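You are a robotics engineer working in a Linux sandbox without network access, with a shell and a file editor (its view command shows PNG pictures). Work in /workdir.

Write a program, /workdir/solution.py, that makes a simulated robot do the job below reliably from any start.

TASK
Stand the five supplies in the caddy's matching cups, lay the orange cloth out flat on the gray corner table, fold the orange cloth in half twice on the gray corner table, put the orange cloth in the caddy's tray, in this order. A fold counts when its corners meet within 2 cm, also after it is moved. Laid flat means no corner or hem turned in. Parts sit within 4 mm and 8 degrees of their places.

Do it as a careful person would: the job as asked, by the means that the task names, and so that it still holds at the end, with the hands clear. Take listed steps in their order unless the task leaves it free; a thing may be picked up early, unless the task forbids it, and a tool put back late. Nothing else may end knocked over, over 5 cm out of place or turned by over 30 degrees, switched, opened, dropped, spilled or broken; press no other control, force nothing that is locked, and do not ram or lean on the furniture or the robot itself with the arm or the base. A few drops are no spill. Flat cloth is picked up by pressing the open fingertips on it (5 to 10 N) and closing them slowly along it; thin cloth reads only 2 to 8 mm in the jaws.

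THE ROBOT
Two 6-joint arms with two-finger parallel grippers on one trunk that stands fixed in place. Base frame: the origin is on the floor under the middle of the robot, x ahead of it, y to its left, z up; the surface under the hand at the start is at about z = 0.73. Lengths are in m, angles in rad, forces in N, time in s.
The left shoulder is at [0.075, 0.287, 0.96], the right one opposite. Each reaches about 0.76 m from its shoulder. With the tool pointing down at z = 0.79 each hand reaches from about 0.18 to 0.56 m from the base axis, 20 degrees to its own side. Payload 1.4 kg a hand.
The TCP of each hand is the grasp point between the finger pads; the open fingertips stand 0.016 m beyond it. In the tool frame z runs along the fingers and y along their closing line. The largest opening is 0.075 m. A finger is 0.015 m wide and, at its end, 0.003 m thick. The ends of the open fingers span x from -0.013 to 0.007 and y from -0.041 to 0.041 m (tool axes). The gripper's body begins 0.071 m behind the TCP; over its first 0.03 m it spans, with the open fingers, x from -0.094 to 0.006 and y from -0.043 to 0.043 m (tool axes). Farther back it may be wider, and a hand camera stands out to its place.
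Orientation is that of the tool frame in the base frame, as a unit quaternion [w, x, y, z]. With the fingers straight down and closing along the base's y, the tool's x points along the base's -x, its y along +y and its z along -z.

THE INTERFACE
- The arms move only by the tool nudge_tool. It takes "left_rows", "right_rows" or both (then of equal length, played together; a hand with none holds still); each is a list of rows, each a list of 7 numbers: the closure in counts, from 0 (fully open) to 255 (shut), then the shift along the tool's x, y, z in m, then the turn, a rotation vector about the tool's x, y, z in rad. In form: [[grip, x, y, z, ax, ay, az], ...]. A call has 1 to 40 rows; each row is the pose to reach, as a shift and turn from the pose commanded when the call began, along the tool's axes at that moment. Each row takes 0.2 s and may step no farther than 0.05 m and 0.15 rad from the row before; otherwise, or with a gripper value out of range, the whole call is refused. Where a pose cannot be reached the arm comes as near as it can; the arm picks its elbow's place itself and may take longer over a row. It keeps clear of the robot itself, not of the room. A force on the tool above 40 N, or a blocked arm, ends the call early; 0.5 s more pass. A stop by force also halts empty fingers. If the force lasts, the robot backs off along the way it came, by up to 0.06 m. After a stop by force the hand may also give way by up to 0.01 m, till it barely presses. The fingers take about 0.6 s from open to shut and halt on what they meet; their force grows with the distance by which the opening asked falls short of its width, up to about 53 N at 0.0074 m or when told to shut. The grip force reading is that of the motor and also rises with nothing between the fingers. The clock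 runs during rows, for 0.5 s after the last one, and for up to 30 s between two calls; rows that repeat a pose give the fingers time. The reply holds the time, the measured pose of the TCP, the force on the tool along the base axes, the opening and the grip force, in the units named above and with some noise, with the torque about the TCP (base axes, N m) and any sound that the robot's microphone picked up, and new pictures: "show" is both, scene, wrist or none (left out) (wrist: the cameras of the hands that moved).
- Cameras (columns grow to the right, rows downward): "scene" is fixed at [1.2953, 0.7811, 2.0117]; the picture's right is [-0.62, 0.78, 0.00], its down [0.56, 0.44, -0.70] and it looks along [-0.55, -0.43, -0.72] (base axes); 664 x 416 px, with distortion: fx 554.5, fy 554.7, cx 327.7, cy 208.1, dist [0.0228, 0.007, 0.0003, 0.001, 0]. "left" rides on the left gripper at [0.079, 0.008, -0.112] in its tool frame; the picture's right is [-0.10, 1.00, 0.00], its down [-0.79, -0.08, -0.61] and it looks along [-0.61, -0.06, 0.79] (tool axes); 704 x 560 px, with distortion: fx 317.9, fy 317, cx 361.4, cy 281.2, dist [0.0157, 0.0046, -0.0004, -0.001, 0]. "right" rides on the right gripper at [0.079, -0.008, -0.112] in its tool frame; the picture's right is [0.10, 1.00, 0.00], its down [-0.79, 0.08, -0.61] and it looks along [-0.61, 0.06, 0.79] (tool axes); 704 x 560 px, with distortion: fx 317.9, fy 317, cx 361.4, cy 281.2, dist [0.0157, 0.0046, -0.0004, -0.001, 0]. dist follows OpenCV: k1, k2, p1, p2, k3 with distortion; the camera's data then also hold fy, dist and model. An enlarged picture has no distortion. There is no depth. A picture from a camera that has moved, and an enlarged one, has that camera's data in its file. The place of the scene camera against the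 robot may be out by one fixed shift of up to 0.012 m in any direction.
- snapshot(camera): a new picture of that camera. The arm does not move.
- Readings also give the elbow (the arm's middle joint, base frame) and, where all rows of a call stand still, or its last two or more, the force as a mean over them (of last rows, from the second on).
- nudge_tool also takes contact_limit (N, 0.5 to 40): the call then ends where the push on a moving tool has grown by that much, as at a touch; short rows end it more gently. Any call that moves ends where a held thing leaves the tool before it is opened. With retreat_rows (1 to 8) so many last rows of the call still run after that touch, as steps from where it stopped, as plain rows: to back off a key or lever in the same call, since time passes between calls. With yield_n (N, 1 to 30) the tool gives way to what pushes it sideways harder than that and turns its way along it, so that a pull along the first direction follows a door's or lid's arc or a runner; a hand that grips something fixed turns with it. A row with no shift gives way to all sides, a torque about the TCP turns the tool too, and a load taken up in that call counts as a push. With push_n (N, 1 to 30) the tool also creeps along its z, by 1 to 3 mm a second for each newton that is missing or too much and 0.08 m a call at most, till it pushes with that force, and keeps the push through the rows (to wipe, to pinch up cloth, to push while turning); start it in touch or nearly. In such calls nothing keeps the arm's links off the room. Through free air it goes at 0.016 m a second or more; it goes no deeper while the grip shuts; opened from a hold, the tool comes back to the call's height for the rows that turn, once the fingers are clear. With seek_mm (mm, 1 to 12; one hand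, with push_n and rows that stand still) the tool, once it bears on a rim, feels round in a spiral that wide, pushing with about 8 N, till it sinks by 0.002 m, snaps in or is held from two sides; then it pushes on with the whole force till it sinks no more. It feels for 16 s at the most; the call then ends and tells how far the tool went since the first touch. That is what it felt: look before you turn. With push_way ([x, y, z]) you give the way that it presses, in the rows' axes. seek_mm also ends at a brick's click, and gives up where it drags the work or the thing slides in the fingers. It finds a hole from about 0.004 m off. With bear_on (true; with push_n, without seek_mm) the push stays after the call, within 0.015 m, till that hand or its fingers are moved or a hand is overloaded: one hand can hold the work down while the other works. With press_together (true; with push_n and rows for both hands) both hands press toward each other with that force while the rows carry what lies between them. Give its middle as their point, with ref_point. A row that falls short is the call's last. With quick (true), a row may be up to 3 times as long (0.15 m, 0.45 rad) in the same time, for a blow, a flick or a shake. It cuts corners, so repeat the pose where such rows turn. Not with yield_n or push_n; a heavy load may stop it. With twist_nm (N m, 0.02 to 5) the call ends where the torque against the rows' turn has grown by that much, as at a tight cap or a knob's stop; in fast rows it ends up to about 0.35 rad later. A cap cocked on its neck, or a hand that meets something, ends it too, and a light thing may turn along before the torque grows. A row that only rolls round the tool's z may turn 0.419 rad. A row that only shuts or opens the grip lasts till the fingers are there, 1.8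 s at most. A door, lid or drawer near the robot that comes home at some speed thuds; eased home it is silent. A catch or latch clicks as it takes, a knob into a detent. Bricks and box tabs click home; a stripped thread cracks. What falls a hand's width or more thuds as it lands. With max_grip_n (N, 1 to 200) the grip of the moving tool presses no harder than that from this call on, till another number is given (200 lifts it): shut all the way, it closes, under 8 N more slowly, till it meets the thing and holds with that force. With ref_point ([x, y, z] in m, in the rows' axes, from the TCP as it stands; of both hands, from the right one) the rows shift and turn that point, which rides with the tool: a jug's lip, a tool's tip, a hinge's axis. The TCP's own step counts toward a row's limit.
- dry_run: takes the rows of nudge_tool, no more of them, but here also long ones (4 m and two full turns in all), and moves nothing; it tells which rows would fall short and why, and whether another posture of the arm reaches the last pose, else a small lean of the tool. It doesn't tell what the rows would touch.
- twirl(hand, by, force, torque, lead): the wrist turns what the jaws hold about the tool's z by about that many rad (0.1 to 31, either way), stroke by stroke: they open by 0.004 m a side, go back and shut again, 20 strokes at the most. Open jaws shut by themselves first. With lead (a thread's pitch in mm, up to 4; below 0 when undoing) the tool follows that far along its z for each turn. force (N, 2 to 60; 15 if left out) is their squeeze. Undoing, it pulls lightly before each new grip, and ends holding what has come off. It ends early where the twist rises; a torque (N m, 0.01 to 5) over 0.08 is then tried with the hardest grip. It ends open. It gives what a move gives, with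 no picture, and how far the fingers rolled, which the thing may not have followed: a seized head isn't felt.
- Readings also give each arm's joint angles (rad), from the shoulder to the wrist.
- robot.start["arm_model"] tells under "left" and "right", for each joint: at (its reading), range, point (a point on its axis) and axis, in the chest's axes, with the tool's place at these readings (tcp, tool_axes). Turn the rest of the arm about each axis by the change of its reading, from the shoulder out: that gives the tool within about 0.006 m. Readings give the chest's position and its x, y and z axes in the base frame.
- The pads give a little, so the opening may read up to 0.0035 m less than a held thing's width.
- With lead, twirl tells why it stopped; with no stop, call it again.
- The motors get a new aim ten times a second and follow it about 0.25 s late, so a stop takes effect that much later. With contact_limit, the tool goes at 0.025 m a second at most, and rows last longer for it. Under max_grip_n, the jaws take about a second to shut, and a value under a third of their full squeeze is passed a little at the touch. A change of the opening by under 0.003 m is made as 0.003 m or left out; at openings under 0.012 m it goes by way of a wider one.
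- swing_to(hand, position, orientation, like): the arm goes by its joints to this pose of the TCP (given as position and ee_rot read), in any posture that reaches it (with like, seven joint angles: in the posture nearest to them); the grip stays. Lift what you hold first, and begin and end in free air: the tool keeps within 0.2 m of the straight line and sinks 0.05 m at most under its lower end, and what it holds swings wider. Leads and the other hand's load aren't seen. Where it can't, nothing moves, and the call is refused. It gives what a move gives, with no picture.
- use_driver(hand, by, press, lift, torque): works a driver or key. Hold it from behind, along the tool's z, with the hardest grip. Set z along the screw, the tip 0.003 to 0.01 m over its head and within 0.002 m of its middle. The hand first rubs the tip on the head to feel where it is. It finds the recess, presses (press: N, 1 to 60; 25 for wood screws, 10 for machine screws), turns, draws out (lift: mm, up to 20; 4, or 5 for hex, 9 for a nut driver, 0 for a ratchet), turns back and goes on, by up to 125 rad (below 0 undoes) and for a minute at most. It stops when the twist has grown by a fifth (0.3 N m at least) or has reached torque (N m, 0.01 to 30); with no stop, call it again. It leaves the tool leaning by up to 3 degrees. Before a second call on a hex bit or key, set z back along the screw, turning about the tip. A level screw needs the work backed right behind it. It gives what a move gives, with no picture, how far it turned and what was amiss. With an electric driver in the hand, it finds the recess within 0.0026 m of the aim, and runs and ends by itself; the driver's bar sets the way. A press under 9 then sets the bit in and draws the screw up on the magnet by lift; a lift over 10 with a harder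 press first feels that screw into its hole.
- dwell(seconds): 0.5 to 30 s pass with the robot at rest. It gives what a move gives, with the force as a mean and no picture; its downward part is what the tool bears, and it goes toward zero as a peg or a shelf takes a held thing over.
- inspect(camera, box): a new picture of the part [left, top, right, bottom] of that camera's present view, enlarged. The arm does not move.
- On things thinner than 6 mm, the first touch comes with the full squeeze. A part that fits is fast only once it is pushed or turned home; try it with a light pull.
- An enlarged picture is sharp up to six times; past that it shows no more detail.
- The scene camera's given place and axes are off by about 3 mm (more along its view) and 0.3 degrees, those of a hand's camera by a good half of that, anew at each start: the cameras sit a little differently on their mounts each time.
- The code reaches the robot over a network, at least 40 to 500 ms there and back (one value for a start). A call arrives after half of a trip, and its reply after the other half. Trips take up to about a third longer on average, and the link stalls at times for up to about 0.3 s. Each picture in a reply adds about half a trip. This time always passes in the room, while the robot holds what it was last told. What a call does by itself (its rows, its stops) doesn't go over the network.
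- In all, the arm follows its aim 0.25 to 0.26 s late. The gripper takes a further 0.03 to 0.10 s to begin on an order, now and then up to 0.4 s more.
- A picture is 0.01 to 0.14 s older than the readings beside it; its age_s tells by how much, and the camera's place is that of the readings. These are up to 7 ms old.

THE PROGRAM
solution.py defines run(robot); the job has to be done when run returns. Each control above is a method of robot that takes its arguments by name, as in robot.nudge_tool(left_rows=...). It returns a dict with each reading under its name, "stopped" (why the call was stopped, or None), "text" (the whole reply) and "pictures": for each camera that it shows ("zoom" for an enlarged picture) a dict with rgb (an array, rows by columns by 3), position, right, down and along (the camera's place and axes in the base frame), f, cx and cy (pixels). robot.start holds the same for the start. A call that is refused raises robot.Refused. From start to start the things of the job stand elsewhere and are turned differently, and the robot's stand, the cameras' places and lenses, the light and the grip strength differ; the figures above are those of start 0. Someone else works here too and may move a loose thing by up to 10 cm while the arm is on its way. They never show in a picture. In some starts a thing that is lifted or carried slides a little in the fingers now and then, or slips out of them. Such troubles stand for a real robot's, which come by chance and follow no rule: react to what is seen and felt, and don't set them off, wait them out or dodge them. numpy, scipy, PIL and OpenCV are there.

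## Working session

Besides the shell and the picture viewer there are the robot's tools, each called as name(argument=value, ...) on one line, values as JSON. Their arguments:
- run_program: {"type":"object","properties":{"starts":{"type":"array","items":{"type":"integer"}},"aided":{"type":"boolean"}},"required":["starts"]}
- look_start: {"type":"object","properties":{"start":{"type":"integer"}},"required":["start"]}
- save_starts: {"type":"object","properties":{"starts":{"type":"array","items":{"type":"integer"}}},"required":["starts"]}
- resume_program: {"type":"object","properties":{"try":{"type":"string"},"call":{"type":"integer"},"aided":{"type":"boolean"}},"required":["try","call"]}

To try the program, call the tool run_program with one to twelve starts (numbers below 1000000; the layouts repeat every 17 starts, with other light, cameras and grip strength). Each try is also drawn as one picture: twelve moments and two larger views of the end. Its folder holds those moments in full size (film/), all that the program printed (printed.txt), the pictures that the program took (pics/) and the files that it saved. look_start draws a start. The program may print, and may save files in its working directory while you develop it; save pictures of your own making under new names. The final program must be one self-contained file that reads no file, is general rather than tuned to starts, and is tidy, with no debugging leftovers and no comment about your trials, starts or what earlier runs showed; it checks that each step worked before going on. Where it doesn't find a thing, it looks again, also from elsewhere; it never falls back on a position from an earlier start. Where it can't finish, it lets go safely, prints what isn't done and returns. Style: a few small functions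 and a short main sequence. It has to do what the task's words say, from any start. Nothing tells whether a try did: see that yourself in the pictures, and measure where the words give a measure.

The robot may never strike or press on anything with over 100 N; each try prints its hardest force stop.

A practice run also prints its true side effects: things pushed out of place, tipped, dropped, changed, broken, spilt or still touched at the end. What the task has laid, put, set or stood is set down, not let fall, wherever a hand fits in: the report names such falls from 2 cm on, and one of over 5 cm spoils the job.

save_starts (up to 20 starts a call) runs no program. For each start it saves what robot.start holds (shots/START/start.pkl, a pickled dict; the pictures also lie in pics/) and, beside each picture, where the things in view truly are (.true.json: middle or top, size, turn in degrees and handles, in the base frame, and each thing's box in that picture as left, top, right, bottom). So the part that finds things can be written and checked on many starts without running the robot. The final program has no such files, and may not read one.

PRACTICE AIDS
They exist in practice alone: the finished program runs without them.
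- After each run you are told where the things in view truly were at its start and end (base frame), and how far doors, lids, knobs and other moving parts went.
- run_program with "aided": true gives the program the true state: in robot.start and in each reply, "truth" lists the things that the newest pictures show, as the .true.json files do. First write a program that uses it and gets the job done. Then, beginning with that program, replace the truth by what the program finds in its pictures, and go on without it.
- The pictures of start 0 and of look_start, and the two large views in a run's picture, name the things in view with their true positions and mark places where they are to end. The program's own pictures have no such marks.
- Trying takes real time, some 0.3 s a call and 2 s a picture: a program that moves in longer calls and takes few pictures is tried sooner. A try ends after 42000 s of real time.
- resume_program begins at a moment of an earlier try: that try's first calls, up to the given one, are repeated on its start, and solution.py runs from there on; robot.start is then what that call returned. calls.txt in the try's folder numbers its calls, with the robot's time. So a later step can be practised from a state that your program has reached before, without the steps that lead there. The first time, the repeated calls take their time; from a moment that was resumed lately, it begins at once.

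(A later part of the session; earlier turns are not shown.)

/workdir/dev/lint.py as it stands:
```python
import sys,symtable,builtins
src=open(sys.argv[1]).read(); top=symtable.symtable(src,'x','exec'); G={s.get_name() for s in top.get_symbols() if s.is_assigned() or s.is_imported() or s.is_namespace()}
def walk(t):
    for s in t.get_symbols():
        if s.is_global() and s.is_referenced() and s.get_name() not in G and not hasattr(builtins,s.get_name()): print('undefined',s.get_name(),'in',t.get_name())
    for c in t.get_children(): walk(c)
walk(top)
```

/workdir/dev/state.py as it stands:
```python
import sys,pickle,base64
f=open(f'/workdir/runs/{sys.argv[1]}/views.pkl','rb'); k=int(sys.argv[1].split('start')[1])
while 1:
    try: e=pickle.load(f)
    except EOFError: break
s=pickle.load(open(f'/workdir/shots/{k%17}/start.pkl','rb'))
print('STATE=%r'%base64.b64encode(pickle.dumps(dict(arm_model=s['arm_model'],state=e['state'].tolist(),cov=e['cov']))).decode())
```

View /workdir/dev/s1.png

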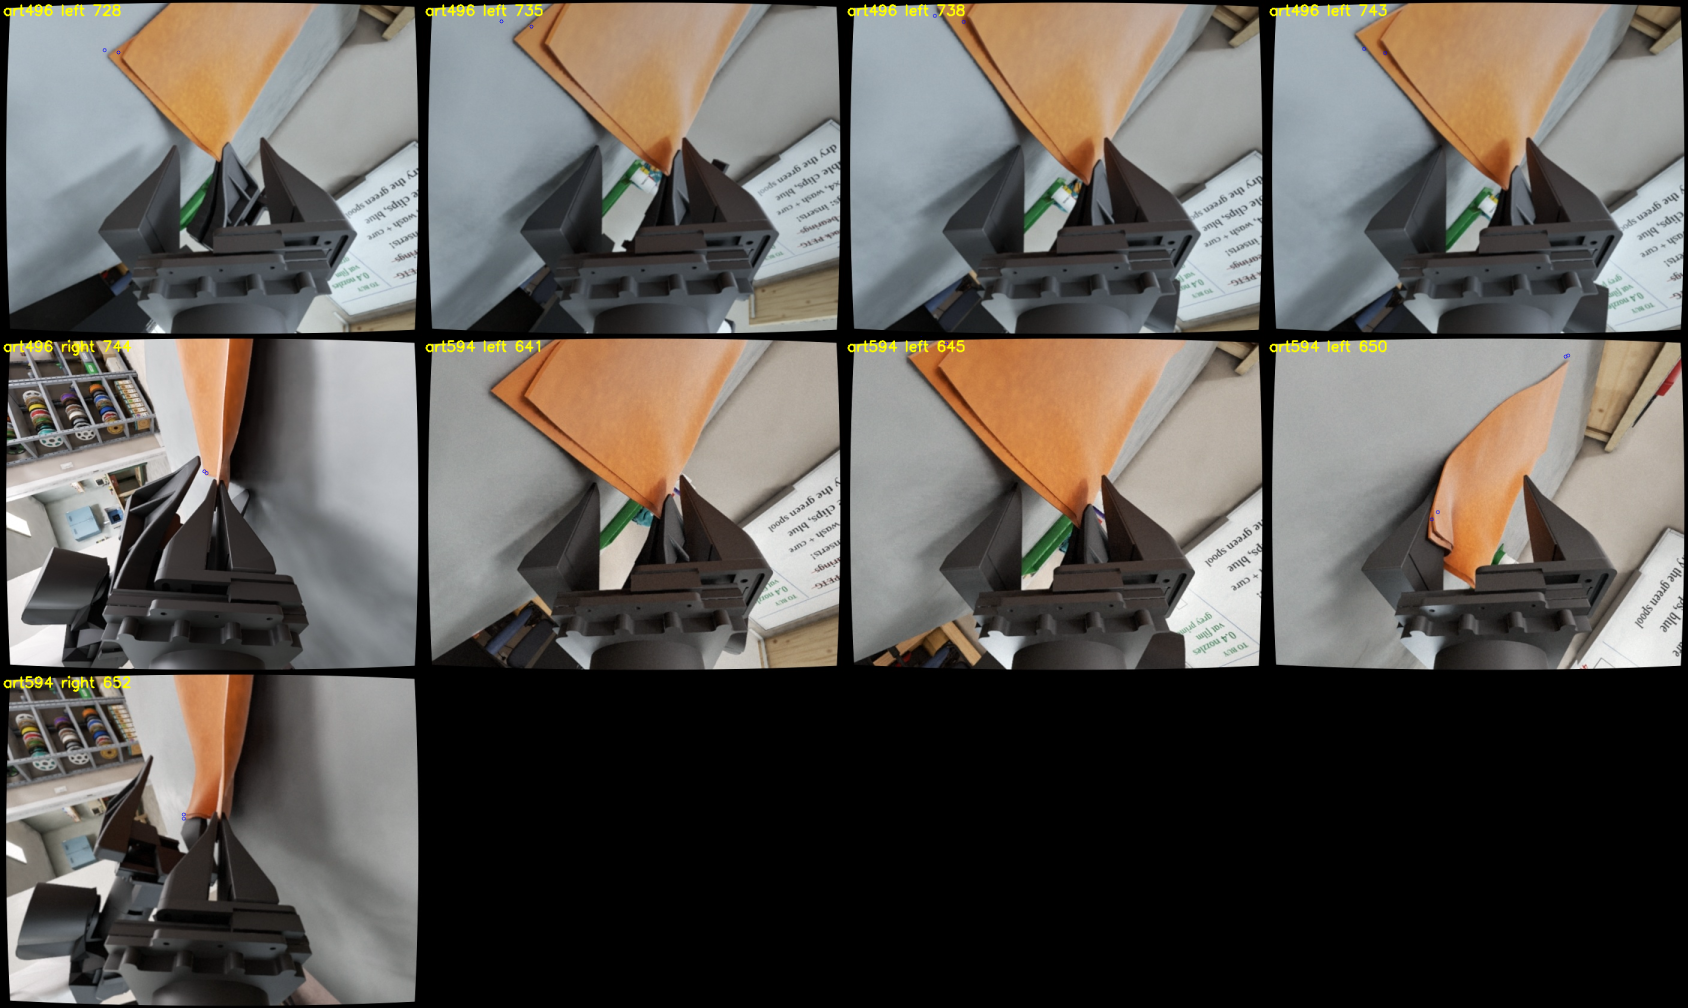

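```bash
cd /workdir/runs; for d in 040*; do echo $d $(grep -E " gap | scoop " $d/log.txt | sed -E 's/^[0-9]+ +//; s/moved \[(\[[^]]*\]).*/\1/'); done; awk '/OK fold_again/{f=1} f' 040_start409/log.txt | cut -c1-170; for s in 427 471 553; do echo == $s; awk '/ see /{exit} 1' 040_start$s/log.txt | grep -v -E " (aim|rest|check_cup) " | cut -c1-130; done
```

```text
040_start409 gap 17 scoop 2.5 tip [-2,-7,15] [-1,-38] gap 20 scoop 8.2 tip [-3,-8,15] [4,-34]
040_start427 gap 21 scoop 2.5 tip [3,-12,12] [3,-38] gap 19 scoop 9.4 tip [0,-8,13] [7,-29]
040_start430 gap 17 scoop 2.7 tip [-1,-7,13] [2,-32] gap 21 scoop 7.6 tip [-4,-8,12] [8,-29]
040_start453 gap 21 scoop 2.5 tip [0,-3,18] [3,-38] gap 21 scoop 9.0 tip [-4,-9,12] [6,-23]
040_start471 gap 27 scoop 2.5 tip [-2,-11,11] [-2,-47] gap 22 scoop 3.7 tip [-2,-7,15] [11,-31]
040_start491 gap 21 scoop 2.6 tip [-1,-8,13] [6,-39] gap 16 scoop 3.5 tip [-3,-9,14] [6,-17]
040_start496 gap 13 scoop 2.0 tip [-3,-3,19] [2,-19]
040_start514 gap 21 scoop 2.7 tip [0,-10,12] [1,-27] gap 20 scoop 3.4 tip [-3,-6,17] [13,-26]
040_start534 gap 23 scoop 2.6 tip [-2,-9,13] [0,-39] gap 19 scoop 3.2 tip [-1,-6,17] [7,-26]
040_start553 gap 23 scoop 2.4 tip [-3,-8,13] [3,-42] gap 19 scoop 9.2 tip [-4,-9,14] [7,-28]
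040_start571 gap 15 scoop 2.6 tip [1,-7,15] [6,-31] gap 18 scoop 3.6 tip [-4,-6,18] [4,-18]
040_start594 gap 14 scoop 2.5 tip [0,-4,17] [3,-23] gap 19 scoop 9.0 tip [-1,-7,14] [5,-26]
645 OK fold_again
668 see [166,149] a24 [369,256] -11 [2] =18/18
668 turned =18/18 [[13,0,3],[-3,2,4],[-5,-2,1],[-6,1,2]] top 26
697 see [171,123] a18 [367,290] -27 [] =18/18
720 FAILED in gap_before the cloth has moved
720 SET FREE [49.6,30.0]
723 MOVE lr fell short
749 see [161,154] a23 [339,254] -27 [2] =17/17
779 see [162,158] a23 [365,285] -26 [2] =16/16
800   gap 20
812  scoop 8.2 tip [-3,-8,15] moved [[4,-34],[5,-33],[5,-33],[6,-32]] r6
831 in =25/25 [[14,8,8],[-8,-7,7],[-3,-1,5],[-4,1,7]] top 35
831    8.0 
839 tray =25/25 [[14,8,8],[-8,-7,7],[-3,-1,5],[-4,1,7]] top 27
839  K [-65,-65,7]
847 OK put_in_tray
== 427
180 survey [('blue',1),('yellow',1),('red',1),('white',False),('purple',1)]
206 take ('blue',[1,0,10],0.0198,[0.8])
218 regard blue held[2,0,17] -1 corr[0,0,0] off[0,2,52] m[0.9,0.8] err[0,0,2] tilt 1/1
236 enter (True,'W0,0,20/0 0,0,20/2 0,0,15/0 0,0,11/1 -1,0,4/0')
240 put ('blue','cup',True)
394 survey [('yellow',1),('red',1),('white',False),('purple',1)]
416 take ('yellow',[2,0,17],0.0432,[0.9])
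430 regard yellow held[0,1,16] 15 corr[0,0,-1] off[2,6,61] m[0.9,1.1] err[2,0,0] tilt 8/9
449 enter (True,'3,2,24/0 W1,1,24/-1 1,1,23/0 W1,0,22/-0 0,0,18/0 -1,0,12/0 1,1,8/1 0,0,4/1')
454 put ('yellow','cup',True)
457 MOVE r fell short
478 survey [('red',1),('white',1),('purple',1)]
494 take ('red',[1,0,25],0.0148,[1.0])
510 regard red held[-1,0,21] -2 corr[0,0,0] off[-2,4,63] m[0.8,1.1] err[0,-1,2] tilt 1/0
525 enter (True,'0,0,19/2 0,0,16/1 0,0,11/1 1,-1,7/1 0,0,3/2')
528 put ('red','cup',True)
554 take ('white',[1,0,21],0.0338,[1.0])
567 regard white held[-1,0,23] 1 corr[1,-1,0] off[2,4,57] m[0.9,0.7] err[3,-1,-1] tilt 2/1
596 enter (True,'W-3,-1,22/-1 -1,0,20/0 W-2,-1,17/-1 -1,-1,17/2 W-1,-1,16/2 -1,0,16/4 W-1,-1,16/4 W-1,0,17/4 W0,-1,17/4 W0,0,16/8 
602 put ('white','cup',True)
626 take ('purple',[0,0,30],0.0238,[0.8])
639 regard purple held[0,0,28] 0 corr[0,-1,0] off[1,0,63] m[1.0,1.0] err[1,0,1] tilt 1/1
655 enter (True,'1,1,20/2 W0,1,19/0 -1,0,14/0 0,1,10/0 -1,1,4/1')
660 put ('purple','cup',True)
== 471
80 survey [('blue',1),('yellow',1),('red',1),('white',1),('purple',1)]
100 take ('blue',[3,0,8],0.0198,[1.0])
112 regard blue held[2,-1,4] 18 corr[2,0,0] off[2,4,69] m[0.9,0.9] err[3,0,0] tilt 2/2
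129 enter (True,'W0,1,26/-1 2,2,25/-0 W1,0,25/0 1,0,22/1 -1,-1,18/0 1,0,15/1 1,0,11/2 0,0,2/1')
135 put ('blue','cup',True)
160 take ('yellow',[4,0,16],0.0409,[1.3])
172 regard yellow held[3,-1,17] 16 corr[1,-1,0] off[4,1,66] m[1.0,1.0] err[1,-1,1] tilt 2/2
188 enter (True,'0,0,19/0 3,1,18/2 W0,0,16/-0 1,1,13/1 1,1,8/1 0,0,1/1')
193 put ('yellow','cup',True)
217 take ('red',[8,0,24],0.0149,[1.1])
228 regard red held[8,-1,20] 15 corr[1,1,0] off[-1,2,66] m[1.0,1.1] err[0,-1,2] tilt 2/1
244 enter (True,'-1,1,21/-0 W0,1,20/0 0,0,16/1 1,0,12/0 0,0,5/0')
248 put ('red','cup',True)
271 take ('white',[6,0,17],0.0335,[0.7])
283 regard white held[8,0,15] 24 corr[1,-1,0] off[-3,-1,63] m[0.4,0.8] err[0,1,2] tilt 1/1
308 enter (True,'W-1,-1,25/-1 -2,-1,21/-1 W1,1,22/0 2,2,20/0 W2,1,20/2 2,1,20/3 W2,1,20/3 W2,1,20/2 2,1,19/4 W2,1,20/4 W2,1,20/5 W
312 put ('white','cup',True)
338 take ('purple',[8,0,27],0.0239,[1.1])
340 MOVE r stopped in row 5 (right hand): the held thing left the tool; the commanded pose 
342 put ('purple','cup',False)
356 survey [('purple',0)]
370 take ('purple',[-17,0,27],0.0239,[1.2])
382 regard purple held[-13,-1,25] -38 corr[-1,-1,-1] off[-120,-107,63] m[0.5,1.0] err[0,-1,4] tilt 7/7
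391 put ('purple','stand',False)
412 take ('purple',[7,0,28],0.0242,[0.9])
422 regard purple held[6,0,29] 18 corr[0,-2,0] off[0,-1,57] m[0.9,1.1] err[1,-2,0] tilt 2/2
438 enter (True,'0,0,19/1 1,0,17/1 W0,-1,12/0 0,0,9/1 0,-1,5/0')
443 put ('purple','cup',True)
== 553
70 survey [('blue',1),('yellow',1),('red',1),('white',0),('purple',1)]
90 take ('blue',[2,0,8],0.0196,[0.9])
95 MOVE r stopped in row 16 (right hand): the held thing left the tool; the commanded pose
96 put ('blue','cup',False)
124 survey [('blue',0),('yellow',1),('red',1),('white',0),('purple',1)]
146 take ('yellow',[1,0,15],0.0408,[1.2])
158 regard yellow held[2,0,16] 8 corr[1,0,0] off[1,-2,58] m[0.9,1.0] err[1,0,0] tilt 1/1
173 enter (True,'-2,0,18/1 W-3,1,18/2 -3,1,18/3 W-2,0,18/3 W2,-1,13/1 2,-1,8/1 2,-1,4/1')
177 put ('yellow','cup',True)
198 take ('red',[0,0,25],0.0148,[1.1])
208 regard red held[2,0,19] -2 corr[0,1,1] off[-3,5,68] m[1.0,1.1] err[-1,1,3] tilt 2/1
221 enter (True,'W-2,-1,21/-0 0,0,20/1 0,0,15/0 1,-1,10/0 -2,0,3/1')
224 put ('red','cup',True)
244 take ('purple',[0,0,29],0.0238,[1.0])
256 regard purple held[1,0,24] 0 corr[0,-1,-1] off[-4,1,61] m[0.9,1.0] err[1,0,2] tilt 1/1
292 enter (True,'W1,1,23/0 5,1,21/-1 W2,0,20/-0 2,0,19/1 W1,1,19/1 1,1,19/3 W1,1,19/3 W1,1,19/2 2,1,19/4 W1,1,19/5 W0,1,19/5 W1,0,
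295 put ('purple','cup',True)
317 take ('blue',False,0.0368,[0.9])
338 take ('blue',[17,0,2],0.02,[0.7])
352 put ('blue','lay',False)
372 take ('blue',[-2,0,9],0.0196,[0.6])
384 regard blue held[1,0,10] -49 corr[1,0,1] off[-186,65,60] m[0.7,0.5] err[-1,-1,2] tilt 5/5
392 put ('blue','stand',False)
410 take ('blue',[0,0,8],0.0196,[0.8])
420 regard blue held[0,0,4] -1 corr[0,1,0] off[3,2,67] m[0.9,0.8] err[1,0,-1] tilt 2/1
434 enter (True,'2,1,19/2 W0,0,17/-1 1,0,16/0 1,0,10/2 -2,0,2/-0')
438 put ('blue','cup',True)
461 take ('white',[15,0,1],0.0336,[0.4])
468 MOVE r stopped in row 26 (right hand): the held thing left the tool; the commanded pose
471 put ('white','lay',False)
495 survey [('white',0)]
512 take ('white',False,0.0516,[0.7])
531 take ('white',[-10,0,18],0.0332,[0.7])
542 regard white held[-5,0,21] -43 corr[1,0,0] off[-124,-145,60] m[0.7,0.7] err[0,-2,1] tilt 7/9
551 put ('white','stand',False)
568 take ('white',[2,0,19],0.0336,[0.6])
576 regard white held[1,1,19] 8 corr[0,0,0] off[-1,1,60] m[0.6,0.4] err[-1,1,2] tilt 1/1
592 enter (True,'3,3,21/0 W-2,0,19/-0 -1,1,17/-0 W0,0,16/-1 0,0,12/1 -1,0,5/-1')
596 put ('white','cup',True)
```

```bash
cd /workdir && ls src dev | head -100 && wc -l src/* && cat dev/mk.sh dev/c.sh
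```

```text
dev:
b.sh
base17.py
base18.py
base19.py
base20.py
base21.py
base22.py
base23.py
base24.py
bld.sh
c.sh
cal.pkl
core.py
cups.pkl
dbg.py
ds.pkl
ds.py
ds_reg.pkl
ev.py
exp1.py
exp10.py
exp11.py
exp12.py
exp13.py
exp14.py
exp15.py
exp16.py
exp17.py
exp18.py
exp19.py
exp2.py
exp20.py
exp21.py
exp22.py
exp23.py
exp24.py
exp25.py
exp26.py
exp27.py
exp28.py
exp29.py
exp3.py
exp30.py
exp31.py
exp4.py
exp5.py
exp6.py
exp7.py
exp8.py
exp9.py
fit3.pkl
free3.pkl
g1.py
hv.py
lib0.py
lint.py
load.py
log2.py
m1.py
m10.py
m11.py
m12.py
m2.py
m3.py
m4.py
m5.py
m6.py
m7.py
m8.py
m9.py
mk.sh
mock.py
old
ortho.py
prog.py
prog_old.py
s1.png
s2.png
sheet.py
sim.py
sim2.py
state.py
sub.py
sup.py
t1.py
t2.py
u1.py
u2.py
u3.py
u4.py
u5.py
u6.py
u7.py
u8.py
u9.py
v1.py
v2.py
v3.py
v4.py
  587 src/a_base.py
  161 src/b_find.py
  111 src/c_plan.py
  244 src/d_supplies.py
   99 src/e_see.py
  189 src/f_touch.py
  281 src/g_fold.py
   26 src/h_main.py
 1698 total
#!/bin/bash
cd /workdir; cat src/[a-z]_*.py > dev/prog.py
# usage: sh dev/c.sh STATE_RUN|- FILES...
cd /workdir; sh dev/mk.sh; S=$1; shift; cat dev/prog.py dev/dbg.py dev/sup.py dev/log2.py > solution.py; [ $S != - ] && python dev/state.py $S >> solution.py; for f in "$@"; do cat dev/$f.py >> solution.py; done; python dev/lint.py solution.py
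```

```bash
cd /workdir && cat src/a_base.py
```

```text
"""Stands five supplies in a caddy's cups, lays a cloth flat, folds it twice and puts it in the caddy's tray.

Everything is found with the hand cameras. The caddy doubles as the calibration target of both arms.
A pose is a pair (position, axes as the columns of a matrix) in the base frame.
"""
import contextlib
import copy
import functools
import itertools

import cv2
import numpy as np
from scipy.linalg import block_diag
from scipy.ndimage import gaussian_filter1d, map_coordinates
from scipy.optimize import least_squares
from scipy.spatial import ConvexHull
from scipy.spatial.transform import Rotation

TABLE = .73
TRANSIT = TABLE + .2
UP = np.array([0., 0., 1.])
FULL_OPENING = .075
FINGERTIP = .016
CAMERA = np.array([.079, 0, -.112])
HUES = dict(red=(2, 14, .3), yellow=(52, 12, .4), green=(125, 38, .15),  # hue, spread, least saturation
            teal=(186, 17, .2), blue=(218, 16, .3), purple=(266, 24, .25))


class Failed(Exception):
    """A step did not work."""


# ---------------------------------------------------------------- geometry

def turn(vector):
    return Rotation.from_rotvec(vector).as_matrix()


def turn_of(matrix):
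    return Rotation.from_matrix(matrix).as_rotvec()


def norm(v):
    return np.linalg.norm(v, axis=-1)


def unit(v):
    return v / (norm(v)[..., None] + 1e-12)


def way(heading):
    return np.array([np.cos(heading), np.sin(heading), 0.])


def heading_of(v):
    return np.arctan2(v[1], v[0])


def level(point, z):
    return np.array([point[0], point[1], z])


def hand_axes(heading, tilt=0.):
    """Tool axes with the fingers down, leaning toward `heading` by `tilt`, and the camera behind them."""
    return turn(heading * UP) @ np.diag([-1., 1., -1.]) @ turn([0, -tilt, 0])


def frame_of(axis, side):
    """Axes with z along `axis` and y as near to `side` as can be."""
    x = unit(np.cross(side, axis))
    return np.transpose([x, np.cross(unit(axis), x), unit(axis)])


def raised(pose, by):
    return pose[0] + by * UP, pose[1]


def twisted(pose, twist):
    return pose[0] + twist[:3], turn(twist[3:]) @ pose[1]


def between(a, b, share):
    return a[0] + share * (b[0] - a[0]), a[1] @ turn(share * turn_of(a[1].T @ b[1]))


def apart(a, b):
    """How far two poses differ, a turn of 1 rad counting as 6 cm."""
    return norm(a[0] - b[0]) + .06 * norm(turn_of(a[1].T @ b[1]))


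def lever(point, pivot):
    """Maps a small shift and turn about `pivot` to the twist that it gives at `point`."""
    return np.block([[np.eye(3), np.cross(point - pivot, np.eye(3))], [np.zeros((3, 3)), np.eye(3)]])


def cross_entropy(score, mean, cov, floor, rounds, count=600):
    """Maximises score(samples, round) by refitting a Gaussian to its best samples."""
    rng = np.random.default_rng(0)
    for step in range(rounds):
        samples = rng.multivariate_normal(mean, cov, count)
        best = samples[np.argsort(-score(samples, step))[:count // 25]]
        mean, cov = best.mean(0), 1.5 * np.cov(best.T) + np.diag(np.square(floor))
    return mean


# ---------------------------------------------------------------- the robot

def box(x, y, z):
    return np.array(list(itertools.product(x, y, z)))


def hand_parts(opening):
    """The corners of the hand's convex parts in the tool frame: fingertips, finger roots, plate, motors and camera."""
    knuckle = box((-.035, .007), (0, .008), [-.012])
    tip = np.r_[box((-.013, .005), (0, .003), [FINGERTIP]), knuckle]
    root = np.r_[knuckle, box((-.098, .007), (0, .025), (-.05, -.06))]
    return [(part + [0, opening / 2, 0]) * [1, side, 1] for part in (tip, root) for side in (1, -1)] + [
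        box((-.098, .007), (-.045, .045), (-.061, -.1)), box((-.11, .02), (-.065, .065), (-.13, -.22)),
        np.r_[CAMERA + box((-.012, .012), (-.02, .02), (-.012, .012)), box([0], (-.02, .02), (-.085, -.125))]]


class Arm:
    """One arm: its kinematics, its latest readings and how far these are from the truth."""
    JOINTS = [0, 1, 3, 4, 5, 6]
    MASSES = np.array([1.4, 1., .45, .4, .7])
    SAG = np.array([0, .4, .4, 8, 13, 0]) * 1e-3
    STIFFNESS = np.array([80, 80, 80, 20, 10, 10])
    BACKLASH = np.array([1.7, .4, 0, .3, .5, .8]) * 1e-3

    def __init__(self, side, start, errors):
        model, chest = start['arm_model'][side], np.array(start['chest position'])
        self.side, self.errors = side, errors
        self.zero, self.limits, points, axes = (np.array(model[k])[self.JOINTS] for k in ('at', 'range', 'point', 'axis'))
        self.points, self.axes = points + chest, unit(axes)
        self.tool = model['tcp'] + chest, Rotation.from_matrix(np.transpose(model['tool_axes'])).as_matrix()
        self.limits[2, 0] = .38  # keeps the elbow from straightening
        self.shoulder, self.opening = self.points[0], FULL_OPENING
        self.q, self.last_way = self.zero, np.zeros(6)
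        self.read(start)

    def read(self, reply):
        q = np.array(reply[self.side + '_joint angles'])[self.JOINTS]
        self.last_way = np.where(abs(q - self.q) > .002, np.sign(q - self.q), self.last_way)
        self.q, self.width, self.push = q, reply[self.side + '_width'], reply[self.side + '_wrist_force'][2]
        w, *xyz = reply[self.side + '_ee_rot']
        self.reading = np.array(reply[self.side + '_position']), Rotation.from_quat([*xyz, w]).as_matrix()

    def chain(self, q):
        """The tool's pose, and a point on and the direction of each joint's axis."""
        axes, shift, points, lines = np.eye(3), np.zeros(3), [], []
        for line, point, angle in zip(self.axes, self.points, q - self.zero):
            points.append(axes @ point + shift)
            lines.append(axes @ line)
            axes = axes @ cv2.Rodrigues(line * angle)[0]
            shift = points[-1] - axes @ point
        return (axes @ self.tool[0] + shift, axes @ self.tool[1]), np.array(points), np.array(lines)

    def solve(self, pose, q=None, margin=.07):
        """Joint angles that reach the pose (near q, if that is given), or None."""
        if q is None:
            swing = heading_of(pose[0] - self.shoulder) - heading_of(self.tool[0] - self.shoulder)
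            q = np.r_[self.zero[0] + swing * self.axes[0, 2], .6, 1.4, 1., self.zero[4], 0]
        for _ in range(25):
            (p, axes), points, lines = self.chain(q)
            miss = np.r_[pose[0] - p, cv2.Rodrigues(pose[1] @ axes.T)[0].ravel()]
            if abs(miss).max() < 5e-4:
                return q
            jacobian = np.c_[np.cross(lines, p - points), lines]
            step = np.linalg.solve(jacobian @ jacobian.T + 2e-4 * np.eye(6), jacobian @ miss)
            q = np.clip(q + step * min(1, .6 / abs(step).max()), self.limits[:, 0] + margin, self.limits[:, 1] - margin)
        return None

    def reaches(self, pose, margin=.1):
        """Whether the tool can truly be brought to the pose, with the joints so far from their ends."""
        q = self.solve(pose, margin=0)
        return q is not None and self.solve(twisted(pose, -self.error_at(q)), q, margin) is not None

    def leaned(self, pose):
        """The pose with the fingers swung outward just enough to be in reach."""
        axis = np.cross(way(heading_of(pose[0] - self.shoulder)), UP)
        options = [(pose[0], turn(angle * axis) @ pose[1]) for angle in np.arange(0, 1, .1)]
        return next((option for margin in (.12, .03) for option in options if self.reaches(option, margin)), pose)

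    def route(self, pose, height):
        """Poses that lead straight up to `height`, across as the joints would go, and straight down to the pose."""
        ends = [[self.leaned((level(p, max(p[2], z)), axes)) for z in (min(p[2] + .04, height), height)] for p, axes in (self.pose, pose)]
        a, b = (self.solve(end[1], margin=0) for end in ends)
        across = [] if a is None or b is None else [self.chain(a + share * (b - a))[0] for share in (.25, .5, .75)]
        stops = ends[0] + [self.leaned((level(p, max(p[2], height)), axes)) for p, axes in across] + ends[1][::-1] + [pose]
        return [b for a, b in zip([self.pose] + stops, stops) if apart(a, b) > .001] or [pose]

    def reading_after(self, turns):
        """What the reading will be once the joints have turned by so much."""
        (p, axes), (q, turned) = self.chain(self.q)[0], self.chain(self.q + turns)[0]
        return self.reading[0] + q - p, turned @ axes.T @ self.reading[1]

    def straining(self, force):
        """The reading to aim for so that the soft joints push on what the fingertips touch with this force."""
        (p, axes), points, lines = self.chain(self.q)
        return self.reading_after(np.cross(lines, p + FINGERTIP * axes[:, 2] - points) @ force / self.STIFFNESS)

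    def steering(self, point, shift):
        """The reading that shifts a point riding with the hand: by the wrist alone if only x and y are given,
        and never by the elbow, which moves in jerks."""
        _, points, lines = self.chain(self.q)
        used = [0, 0, 0, 1, 1, 0] if len(shift) == 2 else [1, 1, 0, 1, 0, 0]
        turns = shift @ np.linalg.pinv(np.cross(lines, point - points)[:, :len(shift)] * np.c_[used])
        return self.reading_after(turns / max(1, abs(turns).max() / .05))

    def shapes(self):
        p, axes = self.pose
        return [p + part @ axes.T for part in hand_parts(self.width)]

    def error_model(self, q):
        """The twist from read to true pose is known + gain @ errors (joint offsets, then the arm's seat)."""
        (p, axes), points, lines = self.chain(q)
        jacobian = np.c_[np.cross(lines, p - points), lines].T
        centres = np.array([points[1:3].mean(0), points[2:4].mean(0), points[4], points[5], p + axes @ [-.03, 0, -.09]])
        load = [(np.cross(centres[max(j - 1, 0):] - points[j], -9.81 * UP) @ lines[j]) @ self.MASSES[max(j - 1, 0):]
                for j in range(6)]
        return jacobian @ (self.SAG * load - self.BACKLASH * self.last_way), np.c_[jacobian, lever(p, self.shoulder)]

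    def error_at(self, q):
        known, gain = self.error_model(q)
        return known + gain @ self.errors

    @property
    def pose(self):
        return twisted(self.reading, self.error_at(self.q))

    def readings_for(self, poses):
        """What the readings will be when the tool truly is at these poses."""
        q, result = self.q, []
        for pose in poses:
            solved = self.solve(twisted(pose, -self.error_at(q)), q, 0)
            q = q if solved is None else solved
            result.append(twisted(pose, -self.error_at(q)))
        return result

    def rows(self, readings, opening=None):
        """The rows that lead through these readings while the fingers go evenly to the opening."""
        (p, axes), rows, spin = self.reading, [], np.zeros(3)
        openings = np.linspace(self.opening, self.opening if opening is None else opening, len(readings) + 1)[1:]
        for (position, turned), self.opening in zip(readings, openings):
            short = turn_of(axes.T @ turned)
            spin = min(short, short - 2 * np.pi * unit(short), key=lambda v: norm(v - spin))
            rows.append(np.r_[255 * np.clip(1 - self.opening / FULL_OPENING, 0, 1), (position - p) @ axes, spin].tolist())
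        return rows


class Rig:
    """Both arms and one Kalman filter for the caddy's place (x, y, yaw) and the arms' errors."""
    ARM_SPREAD = [.012, .012, .012, .04, .04, .045, .015, .01, .006, .012, .018, .012]

    def __init__(self, robot):
        self.robot, self.supplies, self.soft, self.cloth = robot, new_supplies(), np.zeros((0, 3)), None
        self.state = np.zeros(27)
        self.cov = np.diag(np.r_[.02, .02, .1, self.ARM_SPREAD, self.ARM_SPREAD]) ** 2
        self.slots = dict(left=slice(3, 15), right=slice(15, 27))
        self.left, self.right = self.arms = [Arm(side, robot.start, self.state[slot]) for side, slot in self.slots.items()]
        for arm in self.arms:  # the tool's position, unlike its axes, is read to some millimetres
            self.update(self.gain(arm, arm.error_model(arm.q)[1])[:3], np.zeros(3), np.eye(3) * .006 ** 2)

    def gain(self, arm, part):
        whole = np.zeros((6, 27))
        whole[:, self.slots[arm.side]] = part
        return whole

    def update(self, gain, surprise, noise):
        blend = self.cov @ gain.T @ np.linalg.inv(gain @ self.cov @ gain.T + noise)
        self.state += blend @ surprise
        self.cov -= blend @ gain @ self.cov
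        return gain @ blend @ surprise

    @property
    def caddy(self):
        return level(self.state, TABLE), turn(self.state[2] * UP)

    def play(self, tracks, opening=None, **options):
        """One call that takes each arm through its list of readings."""
        reply = self.robot.nudge_tool(**{arm.side + '_rows': arm.rows(track, opening) for arm, track in tracks.items()}, **options)
        for arm in self.arms:
            arm.read(reply)
        return reply

    def move(self, paths, step=.035, **options):
        """Takes each arm through its list of poses, all in step. Returns why that was cut short, or None."""
        marks = {arm: [arm.reading] + arm.readings_for(poses) for arm, poses in paths.items()}
        tracks = {arm: [] for arm in paths}
        for legs in zip(*(zip(m, m[1:]) for m in marks.values())):
            count = 1 + int(max(max(norm(b[0] - a[0]) / step, norm(turn_of(a[1].T @ b[1])) / .12) for a, b in legs))
            for arm, (a, b) in zip(paths, legs):
                tracks[arm] += [between(a, b, (k + 1) / count) for k in range(count)]
        for first in range(0, len(tracks[arm]), 26):
            part = {arm: track[first:first + 26] for arm, track in tracks.items()}
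            stopped = self.play(part, **options)['stopped']
            if stopped or any(norm(arm.reading[0] - track[-1][0]) > .03 for arm, track in part.items()):
                return stopped or 'fell short'

    def allows(self, paths):
        """Whether the robot would follow the paths without coming too near to itself."""
        rows = {arm.side + '_rows': arm.rows(arm.readings_for(poses)) for arm, poses in paths.items()}
        try:
            return 'fall short' not in self.robot.dry_run(**rows)['text']
        except self.robot.Refused:
            return False

    def settle(self, targets, within=.002, tries=4):
        """Repeats small moves till the soft arms have truly arrived."""
        for _ in range(tries):
            off = {arm: [pose] for arm, pose in targets.items() if apart(arm.pose, pose) > within}
            if off:
                self.move(off, step=.02)

    def press(self, arms, force):
        """Bears down with so many newtons more; with None, takes off whatever push the arms now have."""
        aims = {arm: arm.straining(UP * (max(arm.push, 0) if force is None else -force)) for arm in arms}
        return self.play({arm: [between(arm.reading, aims[arm], k / 4) for k in (1, 2, 3, 4)] for arm in arms})

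    def set_fingers(self, arms, opening, rows=1, **options):
        return self.play({arm: [arm.reading] * rows for arm in arms}, opening, **options)

    def look(self, arm):
        return View(arm, self.play({arm: [arm.reading]}, show='wrist')['pictures'][arm.side])


class View:
    """A hand camera's picture, undistorted, with the hand's pose and a mask of what the hand leaves free."""

    def __init__(self, arm, picture):
        self.arm, self.reading, self.error = arm, arm.reading, arm.error_model(arm.q)
        self.correction = np.zeros(6)
        p, axes = arm.reading
        self.mount = (picture['position'] - p) @ axes, axes.T @ np.transpose([picture[k] for k in ('right', 'down', 'along')])
        self.lens = np.array([[picture['f'], 0, picture['cx'] - .5],
                              [0, picture.get('fy', picture['f']), picture['cy'] - .5], [0, 0, 1]])
        self.rgb, self.whole = (cv2.undistort(image, self.lens, np.array(picture.get('dist', [0.] * 5)))
                               for image in (picture['rgb'], np.ones(picture['rgb'].shape[:2], np.uint8)))
        self.hand = [self.pixels(part) for part in hand_parts(arm.width)[:5]]
        self.free = self.without([]).free

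    def without(self, shapes, hand=True):
        """The same view with these convex sets of points masked out, and its own hand too unless told otherwise."""
        view, free = copy.copy(self), self.whole.copy()
        ahead = self.pose[1] @ self.mount[1][:, 2]
        for pixels in hand * self.hand + [self.project(points) for points in shapes if ((points - self.eye) @ ahead).min() > .02]:
            cv2.fillConvexPoly(free, cv2.convexHull(pixels.round().astype(np.int32)), 0)
        view.free = cv2.erode(free, np.ones((5, 5), np.uint8), borderValue=0)
        return view

    @property
    def pose(self):
        return twisted(self.reading, self.error[0] + self.error[1] @ self.arm.errors + self.correction)

    @property
    def eye(self):
        p, axes = self.pose
        return p + axes @ self.mount[0]

    def pixels(self, local):
        seen = (local - self.mount[0]) @ self.mount[1] @ self.lens.T
        return seen[..., :2] / np.maximum(seen[..., 2:], .01)

    def project(self, points):
        p, axes = self.pose
        return self.pixels((points - p) @ axes)

    def ground(self, pixels, z=TABLE):
        """Where the pixels' rays meet the level plane at height z."""
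        rays = np.c_[pixels, np.ones(len(pixels))] @ (self.pose[1] @ self.mount[1] @ np.linalg.inv(self.lens)).T
        return self.eye + rays * (z - self.eye[2]) / np.minimum(rays[:, 2:], -.05)

    @functools.lru_cache(32)
    def colour(self, name):
        """How surely each pixel has the named colour, from 0 to 1."""
        smooth = cv2.GaussianBlur(self.rgb, (0, 0), .7).astype(np.float32) / 255
        h, s, v = cv2.split(cv2.cvtColor(smooth, cv2.COLOR_RGB2HSV))
        if name == 'white':
            pale = v * (1 - 1.5 * s)
            share = np.clip(2.5 * pale / np.median(pale[(s < .25) & (v > .25)]) - 2.6, 0, 1)
        elif name == 'gray':
            share = np.clip((.3 - s) / .12, 0, 1) * np.clip((v - .25) / .1, 0, 1)
        elif name in ('orange', 'any'):  # its saturation, with the table taken as neutral gray
            h, s, v = cv2.split(cv2.cvtColor(smooth / np.median(smooth[(s < .25) & (v > .25)], 0), cv2.COLOR_RGB2HSV))
            share = s if name == 'any' else s * (abs(h - 27) < 13) * (v > .65)
        else:
            hue, spread, saturation = HUES[name]
            share = np.exp(-(((h - hue + 180) % 360 - 180) / spread) ** 4)
            share *= np.clip((s - saturation) / .2, 0, 1) * np.clip(v / .08 - .5, 0, 1)
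        return share * self.free

    @functools.lru_cache(8)
    def layers(self, name, blur):
        """Red, green, blue and the share of the named colour, blurred. A white label counts too, and so does shaded white."""
        share = self.colour(name)
        if name == 'white':
            share = .6 * share + .4 * self.colour('gray')
        else:
            share = np.maximum(share, .8 * self.colour('white') * cv2.dilate(share, np.ones((41, 41), np.uint8)))
        return cv2.GaussianBlur(np.float32(np.dstack([self.rgb, share])), (0, 0), .8 * blur)


def sample(image, pixels):
    return map_coordinates(image, np.moveaxis(pixels[..., ::-1], -1, 0), order=1)


def plane(z, cell, low=(.1, -.9), high=(.9, .75)):
    """A grid of points on a level plane; its rows run along x."""
    x, y = np.meshgrid(np.arange(low[0], high[0], cell), np.arange(low[1], high[1], cell), indexing='ij')
    return np.stack([x, y, np.full_like(x, z)], -1)


def look_at(point, heading, tilt, distance, lead=.28):
    """The pose from which the point is seen `lead` rad ahead of the fingers' direction."""
    axes = hand_axes(heading, tilt)
    return point - axes @ (CAMERA + distance * np.array([-np.sin(lead), 0, np.cos(lead)])), axes


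# ---------------------------------------------------------------- the caddy

CUPS = dict(blue=(.0915, .0125), red=(.057, .010), yellow=(.012, .023), purple=(-.0375, .0145), white=(-.084, .020))
CUP_ROW, RIM, FLOOR = .102, .024, .004
PLATE, TRAY_END = (.107, .135), .065
CONTRAST = dict(green=(-.5, 1, -.5), blue=(0, -.7, 1), red=(1, -1, 0), yellow=(1, 0, -.3),
                purple=(.5, -.7, .7), white=(.5, 0, .5))


def caddy_outline(eye):
    """Points, tangents and colours of the caddy's silhouette and cup rims seen from `eye`, all in its own frame."""
    (x, y), found = PLATE, []
    corners = np.array([(-x, -y, 0), (x, -y, 0), (x, TRAY_END, 0), (x, y, 0), (-x, y, 0), (-x, TRAY_END, 0), (-x, -y, 0)])
    for a, b, height in zip(corners, corners[1:], (RIM, RIM, FLOOR, FLOOR, FLOOR, RIM)):
        along = unit(b - a)
        facing = (eye - a) @ np.cross(along, UP) > 0
        for point in a + np.arange(.015, norm(b - a) - .01, .008)[:, None] * along:
            if not (facing and point[1] == -y and abs(point[0]) < .07):  # the label breaks this edge
                found.append((point + UP * (.0015 if facing else height - .0005), along, 'green'))
    for name, (x, radius) in CUPS.items():
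        for out in map(way, np.arange(20) * np.pi / 10):
            found.append(([x, CUP_ROW, RIM - .0005] + out * (radius + .0011), np.cross(UP, out), name))
    return map(np.array, zip(*found))


def search_caddy(view):
    """The caddy's rough x, y and yaw by matching its plan against the view, and how well that matches."""
    cell = .005
    grid = plane(TABLE + .015, cell)
    pixels = view.project(grid)
    layers = [2 * view.colour('green') - view.free, sum(view.colour(name) for name in CUPS if name != 'white')]
    seen = np.float32([sample(layer, pixels) for layer in layers])
    patch, results = plane(0, cell, (-.2, -.2), (.2025, .2025)), []
    for yaw in np.arange(-np.pi, np.pi, .07):
        x, y, _ = np.moveaxis(patch @ turn(yaw * UP), -1, 0)
        outside = np.maximum(abs(x) - PLATE[0], abs(y) - PLATE[1])
        cups = np.any([np.hypot(x - at, y - CUP_ROW) < radius + .008 for at, radius in CUPS.values()], 0)
        plan = np.float32([(outside < 0) * ~cups * 1. - (outside > 0) * (outside < .025), 3. * cups])
        match = sum(cv2.filter2D(a, -1, b, borderType=cv2.BORDER_CONSTANT) for a, b in zip(seen, plan))
        results.append((match.max() / (outside < 0).sum(), *grid.reshape(-1, 3)[match.argmax(), :2], yaw))
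    return max(results)


def fit_caddy(view, caddy, cov):
    """The twist of the hand that lays the caddy's outline on the picture, and its covariance; or None."""
    origin, axes = caddy
    p, hand = view.pose
    points, tangents, names = caddy_outline((view.eye - origin) @ axes)
    points, tangents, edge = points @ axes.T + origin, tangents @ axes.T, names == 'green'

    def seen(places, twists):
        return view.pixels((places - p - twists[..., None, :3]) @ turn(twists[..., 3:]) @ hand)

    across = .006 * np.cross(tangents[edge], UP)

    def overlap(twists, step):
        blur = lambda image: cv2.GaussianBlur(image, (0, 0), max(6 - step, 1.5))
        green = blur(view.colour('green') - .5 * view.free)
        total = (sample(green, seen(points[edge] - across, twists)) - sample(green, seen(points[edge] + across, twists))).sum(1)
        for name in CUPS:
            total += sample(blur(view.colour(name)), seen(points[names == name], twists)).sum(1) * (.6 if name == 'white' else 2)
        return total - .5 * (twists @ np.linalg.inv(cov) * twists).sum(1)

    twist = cross_entropy(overlap, np.zeros(6), cov, [.0007] * 3 + [.002] * 3, 8)
    weights, prior = np.array([CONTRAST[name] for name in names]), np.linalg.cholesky(np.linalg.inv(4 * cov)).T
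    for reach in 6, 4, 3, 2.5:
        at = seen(points, twist)
        along = unit(seen(points + 1e-4 * tangents, twist) - at)
        targets, normals, ok = trace(view, at, along, reach, weights, ~edge)

        def misses(x):
            return ((seen(points, x) - targets) * normals).sum(1)[ok]

        fit = least_squares(lambda x: np.r_[misses(x), .5 * prior @ x], twist, loss='cauchy', f_scale=max(.4, reach / 8), x_scale=.01)
        twist = fit.x
    good = abs(misses(twist)) < 1.2
    visible = sample(view.free, at) > .9
    if good.sum() < max(30, .45 * visible.sum()) or (~edge[ok] & good).sum() < .17 * (visible & ~edge).sum() - 4:
        return None
    return twist, .6 ** 2 * np.linalg.inv(fit.jac.T @ fit.jac)


def trace(view, at, along, reach, weights=None, ridge=None):
    """Looks across each point of an outline for any edge nearby, or for a falling edge or a ridge of weighted colours."""
    normals = along[:, ::-1] * [-1, 1]
    offsets = np.arange(-reach - 4, reach + 4.01, .125)
    line = at[:, None] + normals[:, None] * offsets[:, None]
    image = view.rgb.astype(np.float32)
    values = sum(cv2.remap(image, np.float32(line + k * along[:, None]), None, cv2.INTER_CUBIC) for k in (-1, 0, 1)) / 3
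    slope, bend = 8 * gaussian_filter1d(values, 7, 1, 1), 64 * gaussian_filter1d(values, 10, 1, 2)
    strength = norm(slope) if weights is None else -(np.where(ridge[:, None, None], bend, slope) * weights[:, None]).sum(2)
    strength = strength[:, 32:-32]
    best = strength.argmax(1)
    ok = (strength.max(1) > 3) & (best > 0) & (best < strength.shape[1] - 1) & (sample(view.free, line).min(1) > 0)
    return at + normals * offsets[32 + best, None], normals, ok


def sight_caddy(rig, views, in_front=()):
    """Refines the filter and the views' own poses by the caddy in them, searching the first anew if that has moved."""
    noise = np.diag([.001] * 3 + [.0025] * 3) ** 2
    place, cov = rig.state[:3], rig.cov.copy()
    in_front = [*in_front, *(s.surface(s.in_cup(rig.caddy)) for s in rig.supplies if s.done)]
    for anew in (False, True) if place.any() else (True,):
        if anew:
            match, *place = search_caddy(views[0])
            if match < .3:
                return False
            cov[:3], cov[:, :3] = 0, 0
            cov[:3, :3] = np.diag([.012, .012, .07]) ** 2
        origin, sightings = level(place, TABLE), []
        for view in views:
            gain = rig.gain(view.arm, view.error[1])
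            gain[:, :3] = -lever(view.pose[0], origin)[:, [0, 1, 5]]
            expected = gain @ cov @ gain.T + noise
            clear = view.without(in_front + [shape for other in rig.arms if other is not view.arm for shape in other.shapes()])
            fit = fit_caddy(clear, (origin, turn(place[2] * UP)), expected + 4 * noise)
            if fit and (anew or fit[0] @ np.linalg.solve(expected + fit[1], fit[0]) < 40):
                sightings.append((view, gain, fit[0], noise + fit[1]))
        if sightings:
            seen, gains, twists, noises = zip(*sightings)
            rig.state[:3], rig.cov = place, cov
            explained = rig.update(np.concatenate(gains), np.concatenate(twists), block_diag(*noises))
            for view, correction in zip(seen, twists - explained.reshape(-1, 6)):
                view.correction = correction
            return True
    return False


def visit(rig, arm, poses):
    """Takes the arm to the first of the poses that it can reach; tells whether there was one."""
    for pose in poses:
        path = arm.reaches(pose, .07) and {arm: arm.route(pose, TRANSIT)}
        if path and rig.allows(path):
            rig.move(path, step=.045)
            return True
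    return False


def park(rig, *arms):
    """Raises the hands and takes them to their own sides."""
    homes = {arm: (np.array([.28, 1.4 * arm.shoulder[1], 1.02]), hand_axes(0)) for arm in arms}
    rig.move({arm: [arm.leaned((level(arm.pose[0], max(arm.pose[0][2], .96)), arm.pose[1])), homes[arm]] for arm in arms}, step=.045)


def calibrate(rig, arm):
    """Views the caddy from several sides, till its place and this arm's errors are known."""
    sightings = 0
    for swing, tilt, shift in (0, .2, 0), (.9, .15, .15), (-.9, .15, -.15), (0, .6, .3), (.5, .45, -.3), (-.5, .45, 0), (0, 0, 0):
        point = rig.caddy[0] if rig.state[:3].any() else np.array([.42, -.18 + shift, TABLE])
        heading = heading_of(point - arm.shoulder)
        if visit(rig, arm, (look_at(point, heading + swing * less, tilt + more, .37)
                            for less in (1, .6) for more in (0, .2, -.2, -.4, .4))):
            sightings += sight_caddy(rig, [rig.look(arm)])
        if sightings == 4:
            return
    if sightings < 2:
        raise Failed('the caddy was not found')


def view_caddy(rig):
    """Views of the caddy from two sides by the right hand, by which its place is refined."""
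    arm, (origin, axes), views = rig.right, rig.caddy, []
    arm.opening, point = 0, origin + .03 * axes[:, 1]
    for swings in (.4, .2, 0), (-.4, -.6, -.2):
        if visit(rig, arm, (look_at(point, heading_of(axes[:, 1]) + swing, tilt, .35) for swing in swings for tilt in (.3, .5, .1))):
            views.append(rig.look(arm))
    if not views or not sight_caddy(rig, views):
        calibrate(rig, arm)
    return views
```

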